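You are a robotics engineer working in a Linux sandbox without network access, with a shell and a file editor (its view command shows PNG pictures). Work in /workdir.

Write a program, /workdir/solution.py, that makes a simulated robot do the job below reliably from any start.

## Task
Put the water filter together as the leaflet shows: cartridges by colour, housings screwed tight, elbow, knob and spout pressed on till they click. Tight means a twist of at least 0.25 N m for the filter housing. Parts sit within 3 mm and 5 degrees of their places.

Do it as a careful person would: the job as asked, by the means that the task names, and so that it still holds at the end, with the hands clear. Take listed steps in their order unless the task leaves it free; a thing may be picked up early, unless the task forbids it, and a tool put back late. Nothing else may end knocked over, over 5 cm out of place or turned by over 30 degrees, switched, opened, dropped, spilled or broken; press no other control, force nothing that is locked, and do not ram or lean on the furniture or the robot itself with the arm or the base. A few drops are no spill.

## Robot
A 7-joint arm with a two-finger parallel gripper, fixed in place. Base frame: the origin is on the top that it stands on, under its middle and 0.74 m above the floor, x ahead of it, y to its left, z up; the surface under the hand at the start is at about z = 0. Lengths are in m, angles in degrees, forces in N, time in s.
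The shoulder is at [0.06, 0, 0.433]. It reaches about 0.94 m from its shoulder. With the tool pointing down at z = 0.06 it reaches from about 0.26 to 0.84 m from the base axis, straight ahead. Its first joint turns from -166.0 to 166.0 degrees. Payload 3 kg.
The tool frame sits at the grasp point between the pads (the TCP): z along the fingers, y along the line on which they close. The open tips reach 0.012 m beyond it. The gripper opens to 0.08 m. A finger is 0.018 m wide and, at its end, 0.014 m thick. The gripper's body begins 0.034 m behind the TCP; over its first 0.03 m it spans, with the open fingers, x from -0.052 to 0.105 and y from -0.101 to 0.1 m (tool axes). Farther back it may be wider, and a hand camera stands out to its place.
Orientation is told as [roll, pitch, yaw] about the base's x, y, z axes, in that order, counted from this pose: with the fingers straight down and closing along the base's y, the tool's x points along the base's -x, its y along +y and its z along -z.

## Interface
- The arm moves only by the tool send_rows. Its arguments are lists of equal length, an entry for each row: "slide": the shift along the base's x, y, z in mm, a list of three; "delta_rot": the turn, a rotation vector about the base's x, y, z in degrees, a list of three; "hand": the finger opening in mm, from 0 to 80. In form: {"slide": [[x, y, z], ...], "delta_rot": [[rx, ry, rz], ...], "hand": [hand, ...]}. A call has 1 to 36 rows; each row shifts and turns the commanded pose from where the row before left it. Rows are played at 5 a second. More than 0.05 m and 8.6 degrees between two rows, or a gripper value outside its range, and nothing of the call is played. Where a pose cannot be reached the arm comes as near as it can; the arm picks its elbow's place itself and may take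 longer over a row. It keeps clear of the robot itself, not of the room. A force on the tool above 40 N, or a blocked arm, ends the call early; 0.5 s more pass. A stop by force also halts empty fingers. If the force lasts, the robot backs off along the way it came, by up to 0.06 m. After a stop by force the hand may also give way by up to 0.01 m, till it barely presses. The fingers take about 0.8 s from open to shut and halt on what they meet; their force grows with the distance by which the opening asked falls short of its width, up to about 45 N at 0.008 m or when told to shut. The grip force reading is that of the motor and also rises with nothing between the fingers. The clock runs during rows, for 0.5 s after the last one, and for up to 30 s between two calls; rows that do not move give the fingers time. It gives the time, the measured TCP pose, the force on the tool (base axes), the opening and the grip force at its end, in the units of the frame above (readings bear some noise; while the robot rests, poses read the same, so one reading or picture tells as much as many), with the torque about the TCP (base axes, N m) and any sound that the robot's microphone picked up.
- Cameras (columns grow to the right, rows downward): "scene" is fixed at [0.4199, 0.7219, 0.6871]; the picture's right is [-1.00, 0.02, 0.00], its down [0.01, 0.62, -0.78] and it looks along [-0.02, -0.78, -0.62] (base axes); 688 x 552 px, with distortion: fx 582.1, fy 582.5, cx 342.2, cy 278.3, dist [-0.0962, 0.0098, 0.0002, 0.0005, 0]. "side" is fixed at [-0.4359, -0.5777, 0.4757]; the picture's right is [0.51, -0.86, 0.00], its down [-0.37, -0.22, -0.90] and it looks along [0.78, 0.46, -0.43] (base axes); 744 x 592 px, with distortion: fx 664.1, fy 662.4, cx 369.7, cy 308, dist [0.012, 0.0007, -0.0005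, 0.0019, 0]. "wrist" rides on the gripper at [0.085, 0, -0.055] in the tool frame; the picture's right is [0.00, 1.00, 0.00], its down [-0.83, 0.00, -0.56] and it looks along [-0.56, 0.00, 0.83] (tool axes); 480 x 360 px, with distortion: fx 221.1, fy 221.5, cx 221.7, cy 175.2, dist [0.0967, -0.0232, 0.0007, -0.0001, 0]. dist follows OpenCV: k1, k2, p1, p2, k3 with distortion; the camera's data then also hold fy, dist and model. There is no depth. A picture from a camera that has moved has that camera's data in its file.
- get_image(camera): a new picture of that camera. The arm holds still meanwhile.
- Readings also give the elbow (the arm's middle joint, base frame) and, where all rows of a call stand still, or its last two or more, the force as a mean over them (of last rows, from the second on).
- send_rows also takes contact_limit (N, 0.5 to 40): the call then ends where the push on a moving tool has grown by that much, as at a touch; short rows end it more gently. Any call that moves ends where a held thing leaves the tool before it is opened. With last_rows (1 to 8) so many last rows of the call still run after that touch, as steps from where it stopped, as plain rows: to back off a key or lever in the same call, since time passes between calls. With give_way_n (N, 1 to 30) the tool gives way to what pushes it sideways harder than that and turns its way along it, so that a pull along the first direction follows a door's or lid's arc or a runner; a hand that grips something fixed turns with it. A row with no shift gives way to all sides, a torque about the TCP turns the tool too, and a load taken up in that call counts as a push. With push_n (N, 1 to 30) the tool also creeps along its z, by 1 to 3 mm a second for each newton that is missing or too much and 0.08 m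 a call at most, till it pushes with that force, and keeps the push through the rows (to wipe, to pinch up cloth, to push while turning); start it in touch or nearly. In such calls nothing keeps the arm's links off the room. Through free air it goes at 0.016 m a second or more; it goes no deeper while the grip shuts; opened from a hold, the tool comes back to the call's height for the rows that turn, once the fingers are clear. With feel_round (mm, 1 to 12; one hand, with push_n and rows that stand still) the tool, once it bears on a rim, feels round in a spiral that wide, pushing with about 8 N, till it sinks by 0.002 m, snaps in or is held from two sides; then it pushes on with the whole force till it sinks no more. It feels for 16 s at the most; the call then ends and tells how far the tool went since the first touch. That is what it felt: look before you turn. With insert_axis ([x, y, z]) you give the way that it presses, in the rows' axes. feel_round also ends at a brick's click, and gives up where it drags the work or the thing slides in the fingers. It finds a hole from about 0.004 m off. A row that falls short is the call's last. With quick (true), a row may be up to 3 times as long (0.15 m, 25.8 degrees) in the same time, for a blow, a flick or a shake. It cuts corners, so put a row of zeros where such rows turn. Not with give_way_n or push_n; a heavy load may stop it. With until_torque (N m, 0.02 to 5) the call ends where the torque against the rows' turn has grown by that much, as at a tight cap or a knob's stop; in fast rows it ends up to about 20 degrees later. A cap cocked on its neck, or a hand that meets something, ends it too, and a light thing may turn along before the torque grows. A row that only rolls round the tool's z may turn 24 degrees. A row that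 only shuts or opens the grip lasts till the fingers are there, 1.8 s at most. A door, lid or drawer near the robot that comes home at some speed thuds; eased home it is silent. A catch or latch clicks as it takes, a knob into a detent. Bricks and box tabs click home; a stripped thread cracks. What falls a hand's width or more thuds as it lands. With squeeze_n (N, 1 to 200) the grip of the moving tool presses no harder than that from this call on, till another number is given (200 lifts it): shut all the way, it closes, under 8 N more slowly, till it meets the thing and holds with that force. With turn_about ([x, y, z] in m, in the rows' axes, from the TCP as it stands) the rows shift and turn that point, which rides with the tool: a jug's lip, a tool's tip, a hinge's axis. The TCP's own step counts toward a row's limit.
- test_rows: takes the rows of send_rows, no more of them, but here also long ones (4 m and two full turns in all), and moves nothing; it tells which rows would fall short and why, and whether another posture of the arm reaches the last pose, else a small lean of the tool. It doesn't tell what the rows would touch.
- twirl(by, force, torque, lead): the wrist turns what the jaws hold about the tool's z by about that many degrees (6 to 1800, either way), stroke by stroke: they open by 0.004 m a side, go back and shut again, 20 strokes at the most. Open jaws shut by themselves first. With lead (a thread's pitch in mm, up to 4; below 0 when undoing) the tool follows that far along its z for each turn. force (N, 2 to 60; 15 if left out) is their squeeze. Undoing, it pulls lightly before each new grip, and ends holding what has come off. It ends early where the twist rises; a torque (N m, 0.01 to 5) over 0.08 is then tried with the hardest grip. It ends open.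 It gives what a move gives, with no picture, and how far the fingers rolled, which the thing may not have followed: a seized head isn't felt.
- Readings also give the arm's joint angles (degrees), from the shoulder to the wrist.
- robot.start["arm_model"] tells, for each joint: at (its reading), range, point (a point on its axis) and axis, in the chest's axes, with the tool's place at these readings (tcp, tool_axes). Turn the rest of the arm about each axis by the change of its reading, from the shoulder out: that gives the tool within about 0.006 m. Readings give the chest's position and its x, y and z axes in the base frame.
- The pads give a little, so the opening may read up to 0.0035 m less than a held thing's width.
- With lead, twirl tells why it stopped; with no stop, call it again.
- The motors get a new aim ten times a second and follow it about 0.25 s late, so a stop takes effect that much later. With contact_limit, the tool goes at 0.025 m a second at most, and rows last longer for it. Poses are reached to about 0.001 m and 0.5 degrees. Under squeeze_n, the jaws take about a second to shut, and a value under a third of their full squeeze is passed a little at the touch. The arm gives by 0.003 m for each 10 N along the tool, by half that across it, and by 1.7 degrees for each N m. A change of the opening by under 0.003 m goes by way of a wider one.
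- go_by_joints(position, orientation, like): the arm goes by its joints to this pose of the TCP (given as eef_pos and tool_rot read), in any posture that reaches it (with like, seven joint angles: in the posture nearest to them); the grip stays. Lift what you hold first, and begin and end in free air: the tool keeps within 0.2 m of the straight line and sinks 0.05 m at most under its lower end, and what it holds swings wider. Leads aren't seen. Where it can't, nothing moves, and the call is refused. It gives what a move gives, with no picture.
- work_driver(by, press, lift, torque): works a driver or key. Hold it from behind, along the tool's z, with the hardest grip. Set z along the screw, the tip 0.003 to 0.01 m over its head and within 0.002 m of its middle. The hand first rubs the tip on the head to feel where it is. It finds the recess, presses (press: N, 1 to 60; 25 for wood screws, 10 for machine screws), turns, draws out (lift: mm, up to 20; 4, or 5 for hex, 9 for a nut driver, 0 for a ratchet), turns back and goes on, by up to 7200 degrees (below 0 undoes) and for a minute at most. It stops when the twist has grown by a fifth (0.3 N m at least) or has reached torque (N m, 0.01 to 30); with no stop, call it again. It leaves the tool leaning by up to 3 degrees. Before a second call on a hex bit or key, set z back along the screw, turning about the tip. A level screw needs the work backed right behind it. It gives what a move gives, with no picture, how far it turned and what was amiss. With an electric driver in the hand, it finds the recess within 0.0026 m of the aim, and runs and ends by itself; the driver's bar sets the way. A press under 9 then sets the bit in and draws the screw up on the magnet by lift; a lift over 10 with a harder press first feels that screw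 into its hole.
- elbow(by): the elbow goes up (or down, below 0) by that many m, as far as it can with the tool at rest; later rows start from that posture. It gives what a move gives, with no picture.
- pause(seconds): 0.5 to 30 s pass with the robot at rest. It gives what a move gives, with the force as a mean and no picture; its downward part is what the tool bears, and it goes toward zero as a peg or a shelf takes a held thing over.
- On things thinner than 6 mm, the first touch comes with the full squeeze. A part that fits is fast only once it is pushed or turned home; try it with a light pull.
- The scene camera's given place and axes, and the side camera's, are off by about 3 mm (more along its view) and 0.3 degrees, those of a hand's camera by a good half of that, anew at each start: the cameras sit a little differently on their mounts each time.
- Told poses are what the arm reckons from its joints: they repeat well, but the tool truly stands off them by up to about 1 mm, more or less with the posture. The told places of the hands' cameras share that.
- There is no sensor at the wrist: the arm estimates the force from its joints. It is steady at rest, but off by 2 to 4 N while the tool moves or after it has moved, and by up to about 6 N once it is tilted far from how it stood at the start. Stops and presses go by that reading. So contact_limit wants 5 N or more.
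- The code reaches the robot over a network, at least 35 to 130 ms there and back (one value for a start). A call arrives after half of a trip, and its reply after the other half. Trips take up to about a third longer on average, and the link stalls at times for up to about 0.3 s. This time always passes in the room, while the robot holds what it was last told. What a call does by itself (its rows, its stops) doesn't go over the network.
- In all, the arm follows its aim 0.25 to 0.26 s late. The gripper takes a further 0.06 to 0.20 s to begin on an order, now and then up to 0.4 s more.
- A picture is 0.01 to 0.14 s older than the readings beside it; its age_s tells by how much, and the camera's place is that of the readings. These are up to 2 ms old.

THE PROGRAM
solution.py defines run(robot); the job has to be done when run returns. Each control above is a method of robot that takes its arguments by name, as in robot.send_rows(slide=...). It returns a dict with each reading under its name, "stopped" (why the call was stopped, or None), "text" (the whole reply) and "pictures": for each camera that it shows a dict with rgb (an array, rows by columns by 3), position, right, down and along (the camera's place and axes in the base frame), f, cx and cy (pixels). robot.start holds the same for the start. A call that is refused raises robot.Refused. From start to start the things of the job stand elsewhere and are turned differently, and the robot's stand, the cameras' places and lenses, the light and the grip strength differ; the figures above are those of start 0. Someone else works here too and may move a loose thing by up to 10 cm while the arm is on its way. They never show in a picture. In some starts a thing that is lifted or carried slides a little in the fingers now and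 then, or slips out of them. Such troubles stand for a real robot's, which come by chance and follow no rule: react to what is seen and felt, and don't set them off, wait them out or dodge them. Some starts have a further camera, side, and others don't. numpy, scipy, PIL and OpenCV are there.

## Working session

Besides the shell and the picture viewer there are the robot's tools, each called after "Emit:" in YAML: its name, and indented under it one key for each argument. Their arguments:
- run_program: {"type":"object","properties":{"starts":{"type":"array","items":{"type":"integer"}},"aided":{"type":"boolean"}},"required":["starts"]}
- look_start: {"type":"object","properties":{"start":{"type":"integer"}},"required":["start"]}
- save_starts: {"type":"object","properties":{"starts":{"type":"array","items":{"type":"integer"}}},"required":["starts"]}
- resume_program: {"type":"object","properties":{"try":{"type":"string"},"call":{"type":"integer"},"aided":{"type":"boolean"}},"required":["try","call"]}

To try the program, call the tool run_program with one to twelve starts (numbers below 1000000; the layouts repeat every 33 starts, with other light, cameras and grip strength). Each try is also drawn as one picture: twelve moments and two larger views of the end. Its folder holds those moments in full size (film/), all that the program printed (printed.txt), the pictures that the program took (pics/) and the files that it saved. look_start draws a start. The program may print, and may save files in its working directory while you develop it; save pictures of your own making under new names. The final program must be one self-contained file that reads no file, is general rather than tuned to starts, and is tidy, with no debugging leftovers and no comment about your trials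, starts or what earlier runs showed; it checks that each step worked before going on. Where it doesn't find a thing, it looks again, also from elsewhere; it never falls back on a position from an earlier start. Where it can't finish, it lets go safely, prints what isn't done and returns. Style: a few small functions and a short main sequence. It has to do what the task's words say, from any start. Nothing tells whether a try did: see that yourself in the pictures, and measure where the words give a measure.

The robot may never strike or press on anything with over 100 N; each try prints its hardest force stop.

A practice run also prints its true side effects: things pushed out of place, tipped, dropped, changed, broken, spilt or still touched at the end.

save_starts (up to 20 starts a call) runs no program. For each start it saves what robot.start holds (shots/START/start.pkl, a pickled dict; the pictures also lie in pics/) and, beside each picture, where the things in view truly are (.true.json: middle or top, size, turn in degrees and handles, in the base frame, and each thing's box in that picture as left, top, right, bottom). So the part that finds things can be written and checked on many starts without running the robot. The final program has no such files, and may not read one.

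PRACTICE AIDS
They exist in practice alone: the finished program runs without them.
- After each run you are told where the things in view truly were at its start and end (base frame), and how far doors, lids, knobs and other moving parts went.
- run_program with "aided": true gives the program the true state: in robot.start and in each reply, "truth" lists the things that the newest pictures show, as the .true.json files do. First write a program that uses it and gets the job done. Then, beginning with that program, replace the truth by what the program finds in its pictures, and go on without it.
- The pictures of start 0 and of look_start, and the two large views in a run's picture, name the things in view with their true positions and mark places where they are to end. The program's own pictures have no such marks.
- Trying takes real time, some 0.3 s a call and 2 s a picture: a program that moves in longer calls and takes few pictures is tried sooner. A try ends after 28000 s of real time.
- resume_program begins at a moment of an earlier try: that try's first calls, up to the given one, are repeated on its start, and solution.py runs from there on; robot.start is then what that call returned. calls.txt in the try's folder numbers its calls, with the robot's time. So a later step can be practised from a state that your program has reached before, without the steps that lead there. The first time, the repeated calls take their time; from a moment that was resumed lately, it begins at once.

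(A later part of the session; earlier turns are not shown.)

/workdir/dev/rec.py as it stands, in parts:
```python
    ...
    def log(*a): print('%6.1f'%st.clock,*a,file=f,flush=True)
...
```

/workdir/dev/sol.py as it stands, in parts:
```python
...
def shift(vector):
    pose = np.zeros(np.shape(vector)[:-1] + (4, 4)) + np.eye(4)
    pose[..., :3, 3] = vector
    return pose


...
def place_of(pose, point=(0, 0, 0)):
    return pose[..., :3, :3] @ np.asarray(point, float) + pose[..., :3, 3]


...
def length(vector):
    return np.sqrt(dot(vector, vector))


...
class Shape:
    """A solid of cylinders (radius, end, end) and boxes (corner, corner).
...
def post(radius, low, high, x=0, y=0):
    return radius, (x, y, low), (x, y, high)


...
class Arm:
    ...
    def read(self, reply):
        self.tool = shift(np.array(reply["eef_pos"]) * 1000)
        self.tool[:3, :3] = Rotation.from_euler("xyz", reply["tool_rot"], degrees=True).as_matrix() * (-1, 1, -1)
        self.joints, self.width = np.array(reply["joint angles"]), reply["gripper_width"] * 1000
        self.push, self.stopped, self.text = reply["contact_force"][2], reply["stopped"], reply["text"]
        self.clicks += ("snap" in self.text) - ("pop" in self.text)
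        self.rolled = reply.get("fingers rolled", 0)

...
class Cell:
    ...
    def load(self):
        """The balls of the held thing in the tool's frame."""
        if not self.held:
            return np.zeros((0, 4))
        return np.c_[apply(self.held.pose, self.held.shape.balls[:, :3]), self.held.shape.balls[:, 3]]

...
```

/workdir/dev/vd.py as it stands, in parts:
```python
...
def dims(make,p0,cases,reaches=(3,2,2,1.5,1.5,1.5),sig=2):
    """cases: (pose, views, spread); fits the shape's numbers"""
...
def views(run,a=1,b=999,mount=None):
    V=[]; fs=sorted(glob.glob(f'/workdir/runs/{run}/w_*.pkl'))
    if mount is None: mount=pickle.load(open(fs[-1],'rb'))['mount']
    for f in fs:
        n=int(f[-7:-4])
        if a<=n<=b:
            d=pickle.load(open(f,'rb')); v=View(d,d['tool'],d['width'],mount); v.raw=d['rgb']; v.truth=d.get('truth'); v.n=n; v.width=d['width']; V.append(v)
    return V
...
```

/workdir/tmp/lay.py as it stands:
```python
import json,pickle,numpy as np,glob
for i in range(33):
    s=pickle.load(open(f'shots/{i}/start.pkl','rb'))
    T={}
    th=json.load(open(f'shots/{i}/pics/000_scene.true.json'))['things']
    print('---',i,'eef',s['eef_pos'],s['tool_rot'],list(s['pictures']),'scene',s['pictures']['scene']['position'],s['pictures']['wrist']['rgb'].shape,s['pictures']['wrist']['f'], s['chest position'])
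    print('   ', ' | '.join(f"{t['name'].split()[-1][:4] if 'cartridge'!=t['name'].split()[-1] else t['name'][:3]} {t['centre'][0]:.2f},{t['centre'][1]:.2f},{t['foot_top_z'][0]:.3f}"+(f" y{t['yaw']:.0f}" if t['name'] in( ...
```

View /workdir/tmp/a.png

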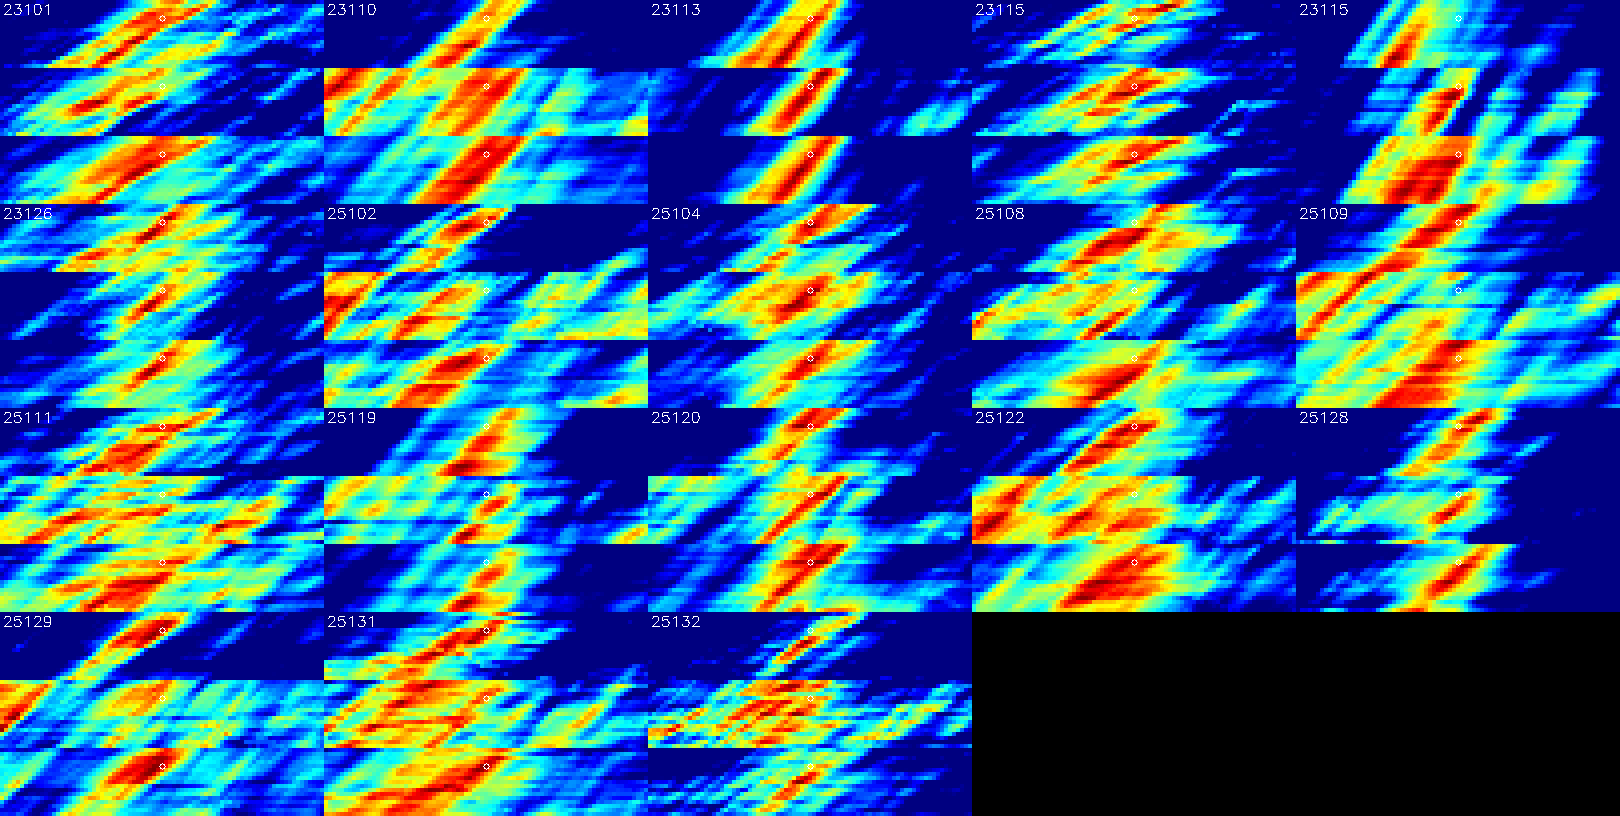

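```bash
cd /workdir/runs; grep -B3 -A42 -m1 ">> pick  <elbow" 025_start120/log.txt | grep -v "refit_\|   base" | cut -c1-170; echo; grep -A60 -m1 ">> pick  <elbow" 025_start119/log.txt | grep -v "refit_\|   base\|view\|go_b" | cut -c1-170 | head -32
```

```text
1471.1 #886 send 0.0 0.0 0.0 n1 | p 241.1 -315.9 27.6 r 1 -27 42 F -0 -1 -1 w 49.5
1471.8 #887 send 0.0 0.0 12.0 n1 | p 240.9 -315.7 39.9 r 1 -27 42 F -0 -1 -0 w 49.5
1473.6 #888 send -22.2 -22.5 62.2 n6 | p 218.3 -338.1 102.2 r 1 -27 42 F 0 -1 -0 w 49.5
1473.6 >> pick  <elbow 248.0 -320.5 -2.4 lean 1.9 yaw -227.1 L0.59> 9.0 1.3 29.7 lean 25.0 yaw -90.0 49.30 -100.3 26.6 26.2 147.4 27.7 24.8 -145.0  ->  (0s)
1475.9 #889 go_b dq 1 | p 238.2 -404.8 276.1 r -1 -13 65 F 1 1 -0 w 49.5
1477.4 #890 go_b dq 3 | p 238.3 -378.5 493.4 r 0 0 80 F 2 -0 1 w 49.5
1480.1 #891 go_b dq 1 | p 446.5 -135.4 514.1 r 16 -4 150 F 0 2 0 w 49.5
1482.1 #892 go_b dq 0 | p 422.4 174.6 547.9 r 28 -17 -146 F 2 2 1 w 49.5
1484.2 #893 go_b dq 2 | p 187.5 377.5 594.1 r 35 -34 -88 F 1 0 1 w 49.5
1485.6 #894 go_b dq 1 | p 179.9 466.6 380.9 r 18 -34 -64 F 1 2 -1 w 49.5
1487.0 #895 go_b dq 2 | p 112.4 458.5 169.4 r 0 -25 -47 F 1 -0 -0 w 49.5
1487.0 #897 view 199
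1487.0    held 9.1 -8.8 27.3 lean 108.3 450.1 140.8 lean 4.2 yaw 43.1
1489.4 #898 send 20.9 -20.6 -64.2 n4 | p 133.3 439.0 105.4 r -0 -21 -46 F 0 3 1 w 49.5
1489.4 #899 view 200
1489.4    held 8.8 -9.0 27.3 lean 127.9 431.6 76.8 lean 0.5 yaw 43.4
1490.4 #900 send 0.5 -0.7 -5.3 n1 | p 134.2 438.7 100.3 r -0 -20 -46 F -0 1 0 w 49.5
1491.5 #901 send -0.4 -0.4 -4.2 n3 | p 134.0 438.2 95.5 r -0 -20 -46 F 1 1 1 w 49.5
1494.7 #902 send -0.2 0.1 -24.4 n13 | p 135.0 437.9 72.5 r -0 -21 -46 F 2 1 4 w 49.5
1494.7 >> lower   ->  (0s)
1495.5 #903 send 0.0 0.0 -1.2 n1 | p 134.9 437.7 71.9 r -0 -21 -46 F 2 1 5 w 49.5
1496.2 #904 send 0.0 0.0 -1.2 n1 | p 134.9 437.9 71.8 r -0 -21 -46 F 3 -3 11 w 49.5
1497.0 #905 send 0.0 0.0 -1.2 n1 | p 134.9 437.9 71.8 r -0 -21 -46 F 3 -2 13 w 49.5
1497.8 #906 send 0.0 0.0 -1.2 n1 | p 134.9 438.0 71.7 r -0 -21 -46 F 3 -3 16 w 49.5
1498.5 #907 send 0.0 0.0 -1.2 n1 | p 134.9 438.0 71.7 r -0 -21 -46 F 3 -4 20 w 49.5
1499.3 #908 send 0.0 0.0 -1.2 n1 | p 134.9 438.1 71.6 r -0 -21 -46 F 3 -5 23 w 49.5
1500.1 #909 send 0.0 0.0 -1.2 n1 | p 134.9 438.2 71.5 r -1 -21 -45 F 3 -8 29 w 49.5
1500.9 #910 send 0.0 0.0 -1.2 n1 | p 135.0 438.4 71.4 r -1 -21 -45 F 4 -9 32 w 49.5
1501.6 #911 send 0.0 0.0 7.5 n1 | p 134.9 438.2 71.6 r -0 -21 -46 F 4 -1 10 w 49.5
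1501.6 >> press  0 ->  (0s)
1503.2 #912 send 0.0 0.0 0.0 n1 | p 134.9 438.1 71.7 r -0 -21 -46 F 0 2 1 w 57.5
1505.0 #913 send -20.7 21.9 79.5 n5 | p 113.2 459.9 148.6 r -0 -20 -46 F 2 2 -1 w 57.5
1505.0 TROUBLE the elbow does not click
1505.7 #914 send 0.0 0.0 0.0 n1 | p 113.2 460.0 148.3 r -0 -20 -46 F 2 2 -1 w 57.5
1506.5 #915 send 0.0 0.0 0.0 n1 | p 113.2 460.0 148.4 r -0 -20 -46 F 2 2 -1 w 57.5
1506.5 >> back_off  ->  (0s)
1508.5 #916 go_b dq 1 | p 189.5 526.3 188.0 r -0 -4 -120 F 1 -1 1 w 57.5
1509.5 #917 send 0.0 0.0 0.0 n1 | p 189.5 526.3 187.9 r 0 -4 -120 F 1 -1 1 w 80.1
1509.5 #918 view 201
1511.6 #919 go_b dq 2 | p 93.6 526.0 187.7 r 0 -4 -60 F 2 1 -0 w 80.1

1243.4 >> pick  <elbow 219.5 -273.2 8.0 lean 0.2 yaw -85.7 L0.64> 1.3 0.8 26.6 lean 30.0 yaw -150.0 31.60 -59.2 25.6 0.6 139.9 -3.0 44.6 -181.0  ->  (1s)
1254.0    held 10.8 0.2 22.9 lean 396.0 88.8 141.1 lean 1.1 yaw -141.2
1255.5 #738 send 14.2 32.8 -62.4 n4 | p 409.9 119.3 103.4 r -0 -29 69 F 0 -0 -1 w 31.2
1255.5    held 10.9 0.9 22.6 lean 409.7 120.8 78.4 lean 0.4 yaw -141.1
1256.5 #740 send 0.3 0.5 -4.7 n1 | p 410.2 119.9 98.7 r -1 -28 70 F -0 0 -2 w 31.2
1257.4 #741 send -0.0 -0.1 -4.0 n2 | p 409.8 120.0 94.8 r -1 -28 70 F -0 -0 -3 w 31.2
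1260.8 #742 send 0.3 -0.2 -25.1 n13 | p 409.8 119.6 71.6 r -0 -29 69 F 2 -2 -11 w 31.2 heard: snap stopped in row 13: F changed by as much as was asked; the commanded pos
1260.8 >> lower   ->  (0s)
1261.6 #743 send 0.0 0.0 -1.2 n1 | p 409.9 119.7 71.6 r -0 -29 69 F -0 2 -1 w 31.2
1262.3 #744 send 0.0 0.0 2.0 n1 | p 409.9 119.7 71.6 r -1 -28 69 F 1 -4 -7 w 31.2
1262.3 >> press  0 ->  (0s)
1263.5 #745 send 0.0 0.0 0.0 n1 | p 409.9 120.2 72.8 r -1 -28 70 F 0 -0 -1 w 39.0
1265.1 #746 send -14.8 -37.8 74.7 n5 | p 394.9 82.1 148.1 r -1 -28 70 F -1 2 -2 w 39.0
1265.1 >> set_in  -150.0 12.0 45.0 lean 0.0 yaw 90.0 -> <elbow 409.6 121.5 47.7 lean 0.1 yaw -140.6 L0.00> (1s)
1273.0 #751 send 0.0 0.0 0.0 n1 | p 417.0 75.5 181.9 r 0 -4 120 F 0 -0 -1 w 80.1
1275.7 >> scrutinise  <elbow 409.6 121.5 47.7 lean 0.1 yaw -140.6 L0.00> -> <elbow 411.8 118.5 51.2 lean 0.1 yaw -145.5 L0.37>  (1s)
1275.7 >> is_seated  <elbow 411.8 118.5 51.2 lean 0.1 yaw -145.5 L0.00> -150.0 12.0 45.0 lean 0.0 yaw 90.0 -> False (0s)
1275.7 TROUBLE the elbow does not sit right
1276.9 #755 send 0.0 0.0 0.0 n1 | p 471.2 138.3 231.7 r -0 -4 -160 F -2 1 1 w 80.1
1277.6 #756 send 0.0 0.0 0.0 n1 | p 471.2 138.3 231.7 r -0 -4 -160 F -2 1 1 w 80.1
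1277.6 >> back_off  ->  (0s)
```

```bash
cd /workdir/runs; for r in 025_start109 025_start111 025_start129; do echo == $r; grep -A22 -m1 ">> plan_grip  <base" $r/log.txt | grep -v "refit_\|   base\|view\|go_b" | cut -c1-200; done; cat ../dev/p1.py; ls 025_start109 | grep -v "^w_\|fit_"; tail -5 025_start109/calls.txt | cut -c1-200
```

```text
== 025_start109
 209.6 >> plan_grip  <base 309.1 133.0 0.0 lean 0.0 yaw -91.8 L0.60>  -> -0.5 14.0 48.4 lean 10.0 yaw -180.0 45.60 23.8 11.3 -0.1 164.2 -45.8 12.6 -19.0 (0s)
 211.0 #122 send 0.0 0.0 0.0 n1 | p 324.1 132.9 153.7 r -0 22 -0 F 0 2 -0 w 56.6
 216.3 #127 send -0.8 -10.7 -59.8 n4 | p 322.6 136.0 72.3 r -0 10 88 F -0 0 -1 w 56.6
 218.5 #129 send 0.3 -3.2 -24.0 n7 | p 322.7 133.7 48.5 r 0 10 88 F -1 0 -1 w 56.6
 220.0 #130 send 0.0 0.0 0.0 n1 | p 323.9 133.8 48.0 r 0 10 88 F 1 8 -13 w 45.6 stopped in row 1: F passed its limit at 40 N (the readings are from after the stop); 
 220.0 >> pick  <base 308.8 132.8 -0.1 lean 0.1 yaw -91.8 L0.60> -0.5 14.0 48.4 lean 10.0 yaw -180.0 45.60 23.8 11.3 -0.1 164.2 -45.8 12.6 -19.0  ->  (1s)
 221.2 #131 send -0.0 0.1 40.1 n5 | p 325.0 130.6 45.5 r 0 10 86 F 2 -8 6 w 46.0 stopped in row 1: F passed its limit at 40 N (the readings are from after the stop); 
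 221.2 TROUBLE the hand was stopped: stopped in row 1: the force on the tool passed its limit at 40 N (the readings are from after the stop); the commanded pose is now the measured one
 222.6 #132 send 0.0 0.0 0.0 n1 | p 326.2 127.4 46.2 r 0 9 86 F -4 4 0 w 45.6 stopped in row 1: F passed its limit at 55 N (the readings are from after the stop); 
 223.7 #133 send 0.0 0.0 24.0 n5 | p 330.6 126.3 46.2 r -0 9 85 F -3 -5 -9 w 45.2 stopped in row 1: F passed its limit at 60 N (the readings are from after the stop); 
 227.5 TROUBLE the arm was stopped: the force on the tool passed its limit at 44 N (the readings are from after the stop); the commanded pose is now the measured one
 228.6 #135 send 0.0 0.0 0.0 n1 | p 344.7 97.8 46.8 r -0 6 76 F 8 -14 -10 w 45.2 stopped in row 1: F passed its limit at 55 N (the readings are from after the stop); 
 230.3 #136 send 0.0 0.0 28.0 n6 | p 351.8 87.3 45.2 r -0 6 72 F -1 -16 29 w 45.6 stopped in row 1: F passed its limit at 40 N (the readings are from after the stop); 
== 025_start111
 177.6 >> plan_grip  <base 143.2 275.0 -0.2 lean 0.0 yaw -44.5 L0.57>  -> -1.9 14.5 50.1 lean 40.0 yaw -15.0 45.60 80.0 25.9 6.7 140.0 -30.0 53.6 -187.0 (1s)
 180.3 #99 send 0.0 0.0 0.0 n1 | p 149.9 315.4 148.0 r -0 -4 -100 F 1 -0 1 w 57.1
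 184.1 #103 send 19.3 -32.8 -45.9 n3 | p 143.7 301.1 69.0 r 0 -40 -59 F -1 -0 1 w 57.1
 186.2 #105 send 8.1 -14.4 -19.3 n7 | p 149.6 291.6 56.0 r -0 -40 -59 F -0 -2 2 w 57.1 stopped in row 7: F changed by as much as was asked; the commanded pose now lies on the row's line, as far along 
 186.2 TROUBLE something is in the fingers' way
 187.0 #106 send 0.0 0.0 0.0 n1 | p 149.3 291.1 56.1 r -0 -40 -59 F -0 -3 2 w 57.1
 190.7 #107 send -23.4 40.1 55.1 n15 | p 124.9 331.3 111.5 r -0 -40 -59 F -0 0 1 w 57.1
 190.7 >> back_off  ->  (0s)
 198.4 #110 send 0.0 0.0 0.0 n1 | p -31.6 368.3 370.0 r -0 30 104 F 0 -1 -1 w 79.9
== 025_start129
 171.8 >> plan_grip  <base 302.5 -99.0 0.4 lean 0.0 yaw -133.7 L0.61>  -> 1.9 14.0 50.1 lean 40.0 yaw 0.0 45.60 -139.9 51.9 45.2 166.3 -55.5 13.8 95.0 (1s)
 173.8 #95 send 0.0 0.0 0.0 n1 | p 343.5 -99.0 147.8 r -0 -4 -180 F 0 -0 1 w 57.0
 189.8 #104 send 26.8 27.7 -45.8 n3 | p 300.0 -122.2 69.8 r -0 40 -134 F -2 -0 2 w 57.0
 191.6 #106 send 11.3 11.9 -19.3 n7 | p 306.3 -114.7 59.2 r 0 40 -133 F -1 0 1 w 57.0 stopped in row 6: F changed by as much as was asked; the commanded pose now lies on the row's line, as far along a
 191.6 TROUBLE something is in the fingers' way
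 192.3 #107 send 0.0 0.0 0.0 n1 | p 306.7 -115.3 59.6 r 0 40 -134 F -1 2 2 w 57.0
 196.1 #108 send -33.9 -35.5 58.0 n16 | p 272.6 -150.7 116.9 r 0 40 -133 F -1 -1 0 w 57.0
 196.1 >> back_off  ->  (0s)
 204.3 #113 send 0.0 0.0 0.0 n1 | p -130.0 -329.2 370.4 r 0 30 -120 F -2 -0 1 w 80.1
from lay import *
import time,sol
def fence(c):
    places = [apply(c.base.pose, grid((-175, 175), (-58, 58), [0])), apply(c.mat.pose, MAT.shape.edges[0])]
    c.fence = ConvexHull(np.vstack(places + [thing.middle for thing in c.loose])[:, :2]).equations
def plan_all(c,only=None):
    fence(c); out=[]; t0=time.process_time()
    def pick(cell,thing,plan,views):
        if not plan: raise Trouble('NOGRIP '+thing.kind.name)
        a=180-lean(thing.pose@plan[0]); c.t=thing; c.g=plan[0]; c.w=plan[1]
        if a>35: out.append('%s@%.0f'%(thing.kind.name[:3],a))
    def set_down(cell,goals):
        t=c.t; k=cheapest(c,goals@c.g,c.w+8,c.things(t),t.kind.depth+12,t.shape.balls,inverse(c.g))[1]
        out.append('moved %s %.0f lean %.0f'%(t.kind.name,length((t.pose-goals[k])[:3,3]),lean(goals[k]))); t.pose=goals[k] if lean(goals[k])>20 else shift(goals[k][:3,3]*(1,1,0))@turn(Z,heading(goals[k][:3,0])); return t
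    sol.pick=pick; sol.set_down=set_down; sol.locate=lambda c,t:[]
    way=better_place(c)
    if way is not None:
        out.append(str(P6(inverse(c.base.pose)@way[-1])[[0,1,5]].round())+' lift %.0f %.0fs'%(way[0,2,3],time.process_time()-t0))
        try:
            for t in in_the_way(c,way): reposition(c,t,[],[Thing(BASE,raised(p,-p[2,3])) for p in way])
            pick(c,c.base,plan_grip(c,c.base,way[-1:]),[])
        except Trouble as e: out.append(str(e))
        c.base.pose=way[-1]
    out.append('r%.0f'%length(apply(c.base.pose,[(x,14,0) for x in BOSSES])[:,:2]-SHOULDER[:2]).min())
    for kind,seat in STEPS:
        T=[t for t in c.loose if t.kind is kind]
        if T:
            t=choose(c,kind,seat,turnings(kind,raised(c.base.pose@seat,kind.drop)))
            try:
                if "K" not in os.environ or kind.name in os.environ["K"]: fetch(c,t,[],turnings(kind,raised(c.base.pose@seat,kind.drop)))
            except Trouble as e: out.append(str(e))
            c.loose.remove(t)
        if kind is SEAL:
            n=sum(effort(c.base.pose@seat@shift(19*Z)@turn(Z,a+np.add.outer([0,180],span(20,20)).ravel())@DOWN,64,c.things())[0].min()>=100 for a in range(0,180,15))
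            if n: out.append('cx%d'%n)
        c.fitted.append(Thing(kind,seat))
        if kind is HOUSING:
            e=effort(c.base.pose@raised(seat,107)@turn(Z,SPINS)@DOWN,63,c.things())[0]
            if (e>=100).any(): out.append('tw %.0f/%d'%(e.min(),(e>=100).sum()))
    return ' | '.join(out)+' (%.0fs)'%(time.process_time()-t0)
if __name__=='__main__':
    for a in sys.argv[1:]: print(a,plan_all(cell_of(int(a)) if a.isdigit() else state(a)),flush=True)
calls.txt
film
film.png
log.txt
pics
printed.txt
solution.py
survey_267.pkl
survey_82.pkl
1014 1787.0 s go_by_joints
1015 1788.7 s send_rows
1016 1788.8 s get_image
1017 1790.6 s go_by_joints
1018 1790.8 s get_image
```

```bash
cd /workdir/dev; cat > q23.py <<'E'
from vd import *
import re
for run in sorted(glob.glob('/workdir/runs/025*')):
    fs=sorted(glob.glob(run+'/w_*.pkl')); last={}
    for f in fs[-45:]:
        for t in pickle.load(open(f,'rb'))['truth']: last[t['name']]=t
    b=last.get('filter base'); 
    print(run[-3:],*[(n[-6:],(t['yaw']-b['yaw']+180)%360-180,t.get('tilt'),round(t['centre'][2]*1000)) for n,t in last.items() if 'spout' in n or 'elbow' in n or 'knob' in n])
E
python3 q23.py; cd ../runs; grep -h ">> scrutinise" 025*/log.txt | sed 's/.*-> <//' | awk '{for(i=1;i<=NF;i++) if($i=="lean"){z=$(i-1); l=$(i+1)}; k=$1; on=(z>25?"base":"table"); n[k" "on]++; if(l>0.6&&l<12&&z<25) m[k" "on]++; if(l>=12) b[k" "on]++} END{for(k in n) print k,n[k],"small lean",m[k]+0,"big",b[k]+0}' | sort
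```

```text
102 (' elbow', -1.0, 0, 63) (' spout', 0.0, 0, 123)
104 (' elbow', -2.0, 0, 63) (' spout', 0.0, 0, 123)
108 (' elbow', -1.0, 0, 63) (' spout', -2.0, 0, 123)
109 (' elbow', 0.0, 0, 63) (' spout', -2.0, 0, 123)
111 (' elbow', 0.0, 0, 63) (' spout', 118.0, 96, 13)
119 (' elbow', 2.0, 0, 63) (' spout', -1.0, 0, 123)
120 (' elbow', -1.0, 0, 63) (' spout', -32.0, 93, 24)
122 (' elbow', 0.0, 0, 63) (' spout', -1.0, 0, 123)
128 (' elbow', -1.0, 0, 63) (' spout', 0.0, 0, 123)
129 (' elbow', 2.0, 0, 63) (' spout', 1.0, 0, 123)
131 (' elbow', -1.0, 0, 63) (' spout', 0.0, 0, 123)
132 (' elbow', 2.0, 0, 63) (' spout', 0.0, 0, 123)
black base 12 small lean 0 big 0
black table 20 small lean 0 big 0
elbow base 32 small lean 0 big 0
elbow table 36 small lean 5 big 7
housing base 36 small lean 0 big 0
housing table 58 small lean 0 big 0
knob base 12 small lean 0 big 0
knob table 31 small lean 1 big 2
orange base 12 small lean 0 big 0
orange table 16 small lean 0 big 0
screen base 12 small lean 0 big 0
screen table 21 small lean 1 big 0
seal base 69 small lean 0 big 26
seal table 54 small lean 2 big 0
spout base 18 small lean 0 big 0
spout table 31 small lean 31 big 0
stopper base 45 small lean 0 big 3
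stopper table 94 small lean 29 big 2
white base 12 small lean 0 big 0
white table 22 small lean 1 big 0
```

```bash
cd /workdir/dev; cat > q24.py <<'E'
from vd import *
import re
# all stopper picks: the two looks + the two views on the way down
cases=[]
for run in sorted(glob.glob('/workdir/runs/02[35]*')):
    L=open(run+'/log.txt').read().split('\n'); run=run.split('/')[-1]
    for l in L:
        if ' view ' in l and '#' in l: n=int(l.split()[-1])
        if '>> pick  <stopper' in l:
            p=np.array([float(x) for x in l.split('<stopper ')[1].split()[:3]]); V=views(run,n-3,n)
            T=[t for t in V[-1].truth if 'stopper' in t['name']]
            if not T: continue
            t=min(T,key=lambda t:length(np.array(t['centre'])*1000-p))
            if t.get('tilt',0) in(0,180) and t['centre'][2]<.03: 
                for v in V: del v.raw
                cases.append((run,t.get('tilt',0),np.r_[p[:2],t['centre'][2]*1000-12],V))
pickle.dump(cases[::2]+[c for c in cases[1::2] if c[1]],open('/workdir/tmp/stop.pkl','wb')); print(len(cases),sum(c[1]>0 for c in cases))
E
python3 q24.py
cat > q25.py <<'E'
from vd import *
C=pickle.load(open('/workdir/tmp/stop.pkl','rb'))
def make(rc,h,b,rf): return Shape([post(6.3,0,b-2.4),post(rf,b-2.4,b),post(rc,b,h)])
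for run,tilt,p,V in C:
    print(run,tilt,[int(length(place_of(v.pose)-p)) for v in V],end=' ')
    dims(make,dict(rc=6.6,h=23.5,b=13.3,rf=15.9),[(shift(p),V,(1,1,.01,0,0,0))],reaches=(3,2,1.5,1.5))
E
python3 q25.py
```

```text
70 1
023_start101 0 [220, 220, 186, 135] {'rc': 6.7, 'h': 22.6, 'b': 12.4, 'rf': 15.9} res 0.28 316
023_start101 0 [218, 219, 183, 130] {'rc': 6.7, 'h': 22.8, 'b': 12.1, 'rf': 15.9} res 0.26 325
023_start109 0 [222, 222, 187, 134] {'rc': 6.5, 'h': 23.7, 'b': 12.8, 'rf': 15.9} res 0.35 320
023_start110 0 [221, 284, 198, 150] {'rc': 6.4, 'h': 24.1, 'b': 14.0, 'rf': 15.8} res 0.44 333
023_start110 0 [224, 224, 188, 136] {'rc': 6.7, 'h': 23.9, 'b': 13.3, 'rf': 15.9} res 0.27 325
023_start113 0 [221, 220, 191, 141] {'rc': 6.8, 'h': 23.1, 'b': 12.3, 'rf': 15.9} res 0.3 318
023_start115 0 [220, 219, 188, 139] {'rc': 6.8, 'h': 23.6, 'b': 13.3, 'rf': 15.9} res 0.3 317
023_start120 0 [218, 217, 186, 135] {'rc': 6.8, 'h': 22.2, 'b': 11.8, 'rf': 15.9} res 0.25 318
023_start120 0 [218, 217, 187, 137] {'rc': 6.9, 'h': 22.2, 'b': 11.7, 'rf': 16.0} res 0.26 316
023_start124 0 [219, 220, 194, 146] {'rc': 6.2, 'h': 23.3, 'b': 13.7, 'rf': 15.7} res 0.48 328
023_start124 0 [220, 220, 188, 137] {'rc': 6.7, 'h': 23.9, 'b': 13.6, 'rf': 16.0} res 0.25 315
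023_start126 0 [217, 216, 187, 137] {'rc': 6.8, 'h': 23.2, 'b': 13.2, 'rf': 15.9} res 0.29 316
023_start126 0 [215, 281, 191, 143] {'rc': 6.3, 'h': 23.3, 'b': 12.9, 'rf': 16.0} res 0.31 331
023_start128 0 [218, 218, 185, 132] {'rc': 6.8, 'h': 23.3, 'b': 12.8, 'rf': 15.9} res 0.3 318
023_start131 0 [221, 279, 185, 132] {'rc': 6.8, 'h': 23.3, 'b': 13.1, 'rf': 15.9} res 0.32 329
023_start131 0 [221, 286, 185, 132] {'rc': 6.6, 'h': 23.5, 'b': 13.0, 'rf': 15.9} res 0.28 327
025_start102 0 [221, 221, 188, 139] {'rc': 6.8, 'h': 23.0, 'b': 12.6, 'rf': 15.9} res 0.24 315
025_start104 0 [220, 218, 184, 132] {'rc': 6.6, 'h': 22.7, 'b': 12.1, 'rf': 15.9} res 0.32 312
025_start104 0 [220, 219, 185, 134] {'rc': 6.7, 'h': 22.7, 'b': 12.5, 'rf': 15.8} res 0.29 314
025_start108 0 [217, 217, 187, 137] {'rc': 6.9, 'h': 22.9, 'b': 12.6, 'rf': 15.9} res 0.32 318
025_start108 0 [218, 216, 188, 137] {'rc': 6.9, 'h': 22.3, 'b': 11.8, 'rf': 15.9} res 0.25 317
025_start109 0 [224, 224, 193, 144] {'rc': 7.0, 'h': 23.2, 'b': 12.8, 'rf': 15.8} res 0.28 316
025_start109 0 [222, 222, 197, 148] {'rc': 6.4, 'h': 23.8, 'b': 12.7, 'rf': 16.0} res 0.42 334
025_start111 0 [216, 215, 184, 133] {'rc': 6.8, 'h': 22.3, 'b': 12.1, 'rf': 15.9} res 0.23 317
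025_start119 0 [222, 221, 192, 142] {'rc': 6.9, 'h': 23.6, 'b': 12.8, 'rf': 15.8} res 0.26 317
025_start119 0 [222, 220, 191, 141] {'rc': 6.8, 'h': 23.1, 'b': 12.8, 'rf': 15.9} res 0.26 318
025_start120 0 [218, 217, 186, 135] {'rc': 6.8, 'h': 21.5, 'b': 11.0, 'rf': 15.9} res 0.28 314
025_start122 0 [216, 217, 191, 141] {'rc': 6.5, 'h': 22.5, 'b': 11.5, 'rf': 16.1} res 0.34 324
025_start122 0 [218, 217, 186, 136] {'rc': 6.9, 'h': 22.1, 'b': 11.6, 'rf': 16.0} res 0.31 321
025_start128 0 [219, 218, 192, 144] {'rc': 6.2, 'h': 24.2, 'b': 13.1, 'rf': 16.1} res 0.36 334
025_start128 0 [218, 219, 187, 137] {'rc': 7.0, 'h': 23.8, 'b': 13.1, 'rf': 15.9} res 0.31 318
025_start129 0 [225, 225, 198, 149] {'rc': 6.7, 'h': 24.5, 'b': 13.9, 'rf': 16.0} res 0.35 333
025_start131 0 [222, 283, 188, 135] {'rc': 6.9, 'h': 23.6, 'b': 13.3, 'rf': 15.8} res 0.36 320
025_start131 0 [285, 286, 185, 132] {'rc': 6.6, 'h': 23.9, 'b': 13.0, 'rf': 15.8} res 0.28 329
025_start132 0 [221, 219, 190, 140] {'rc': 6.9, 'h': 23.4, 'b': 12.9, 'rf': 15.9} res 0.32 315
025_start104 180 [217, 220, 187, 137] {'rc': 6.5, 'h': 22.9, 'b': 13.5, 'rf': 15.8} res 0.34 315
```

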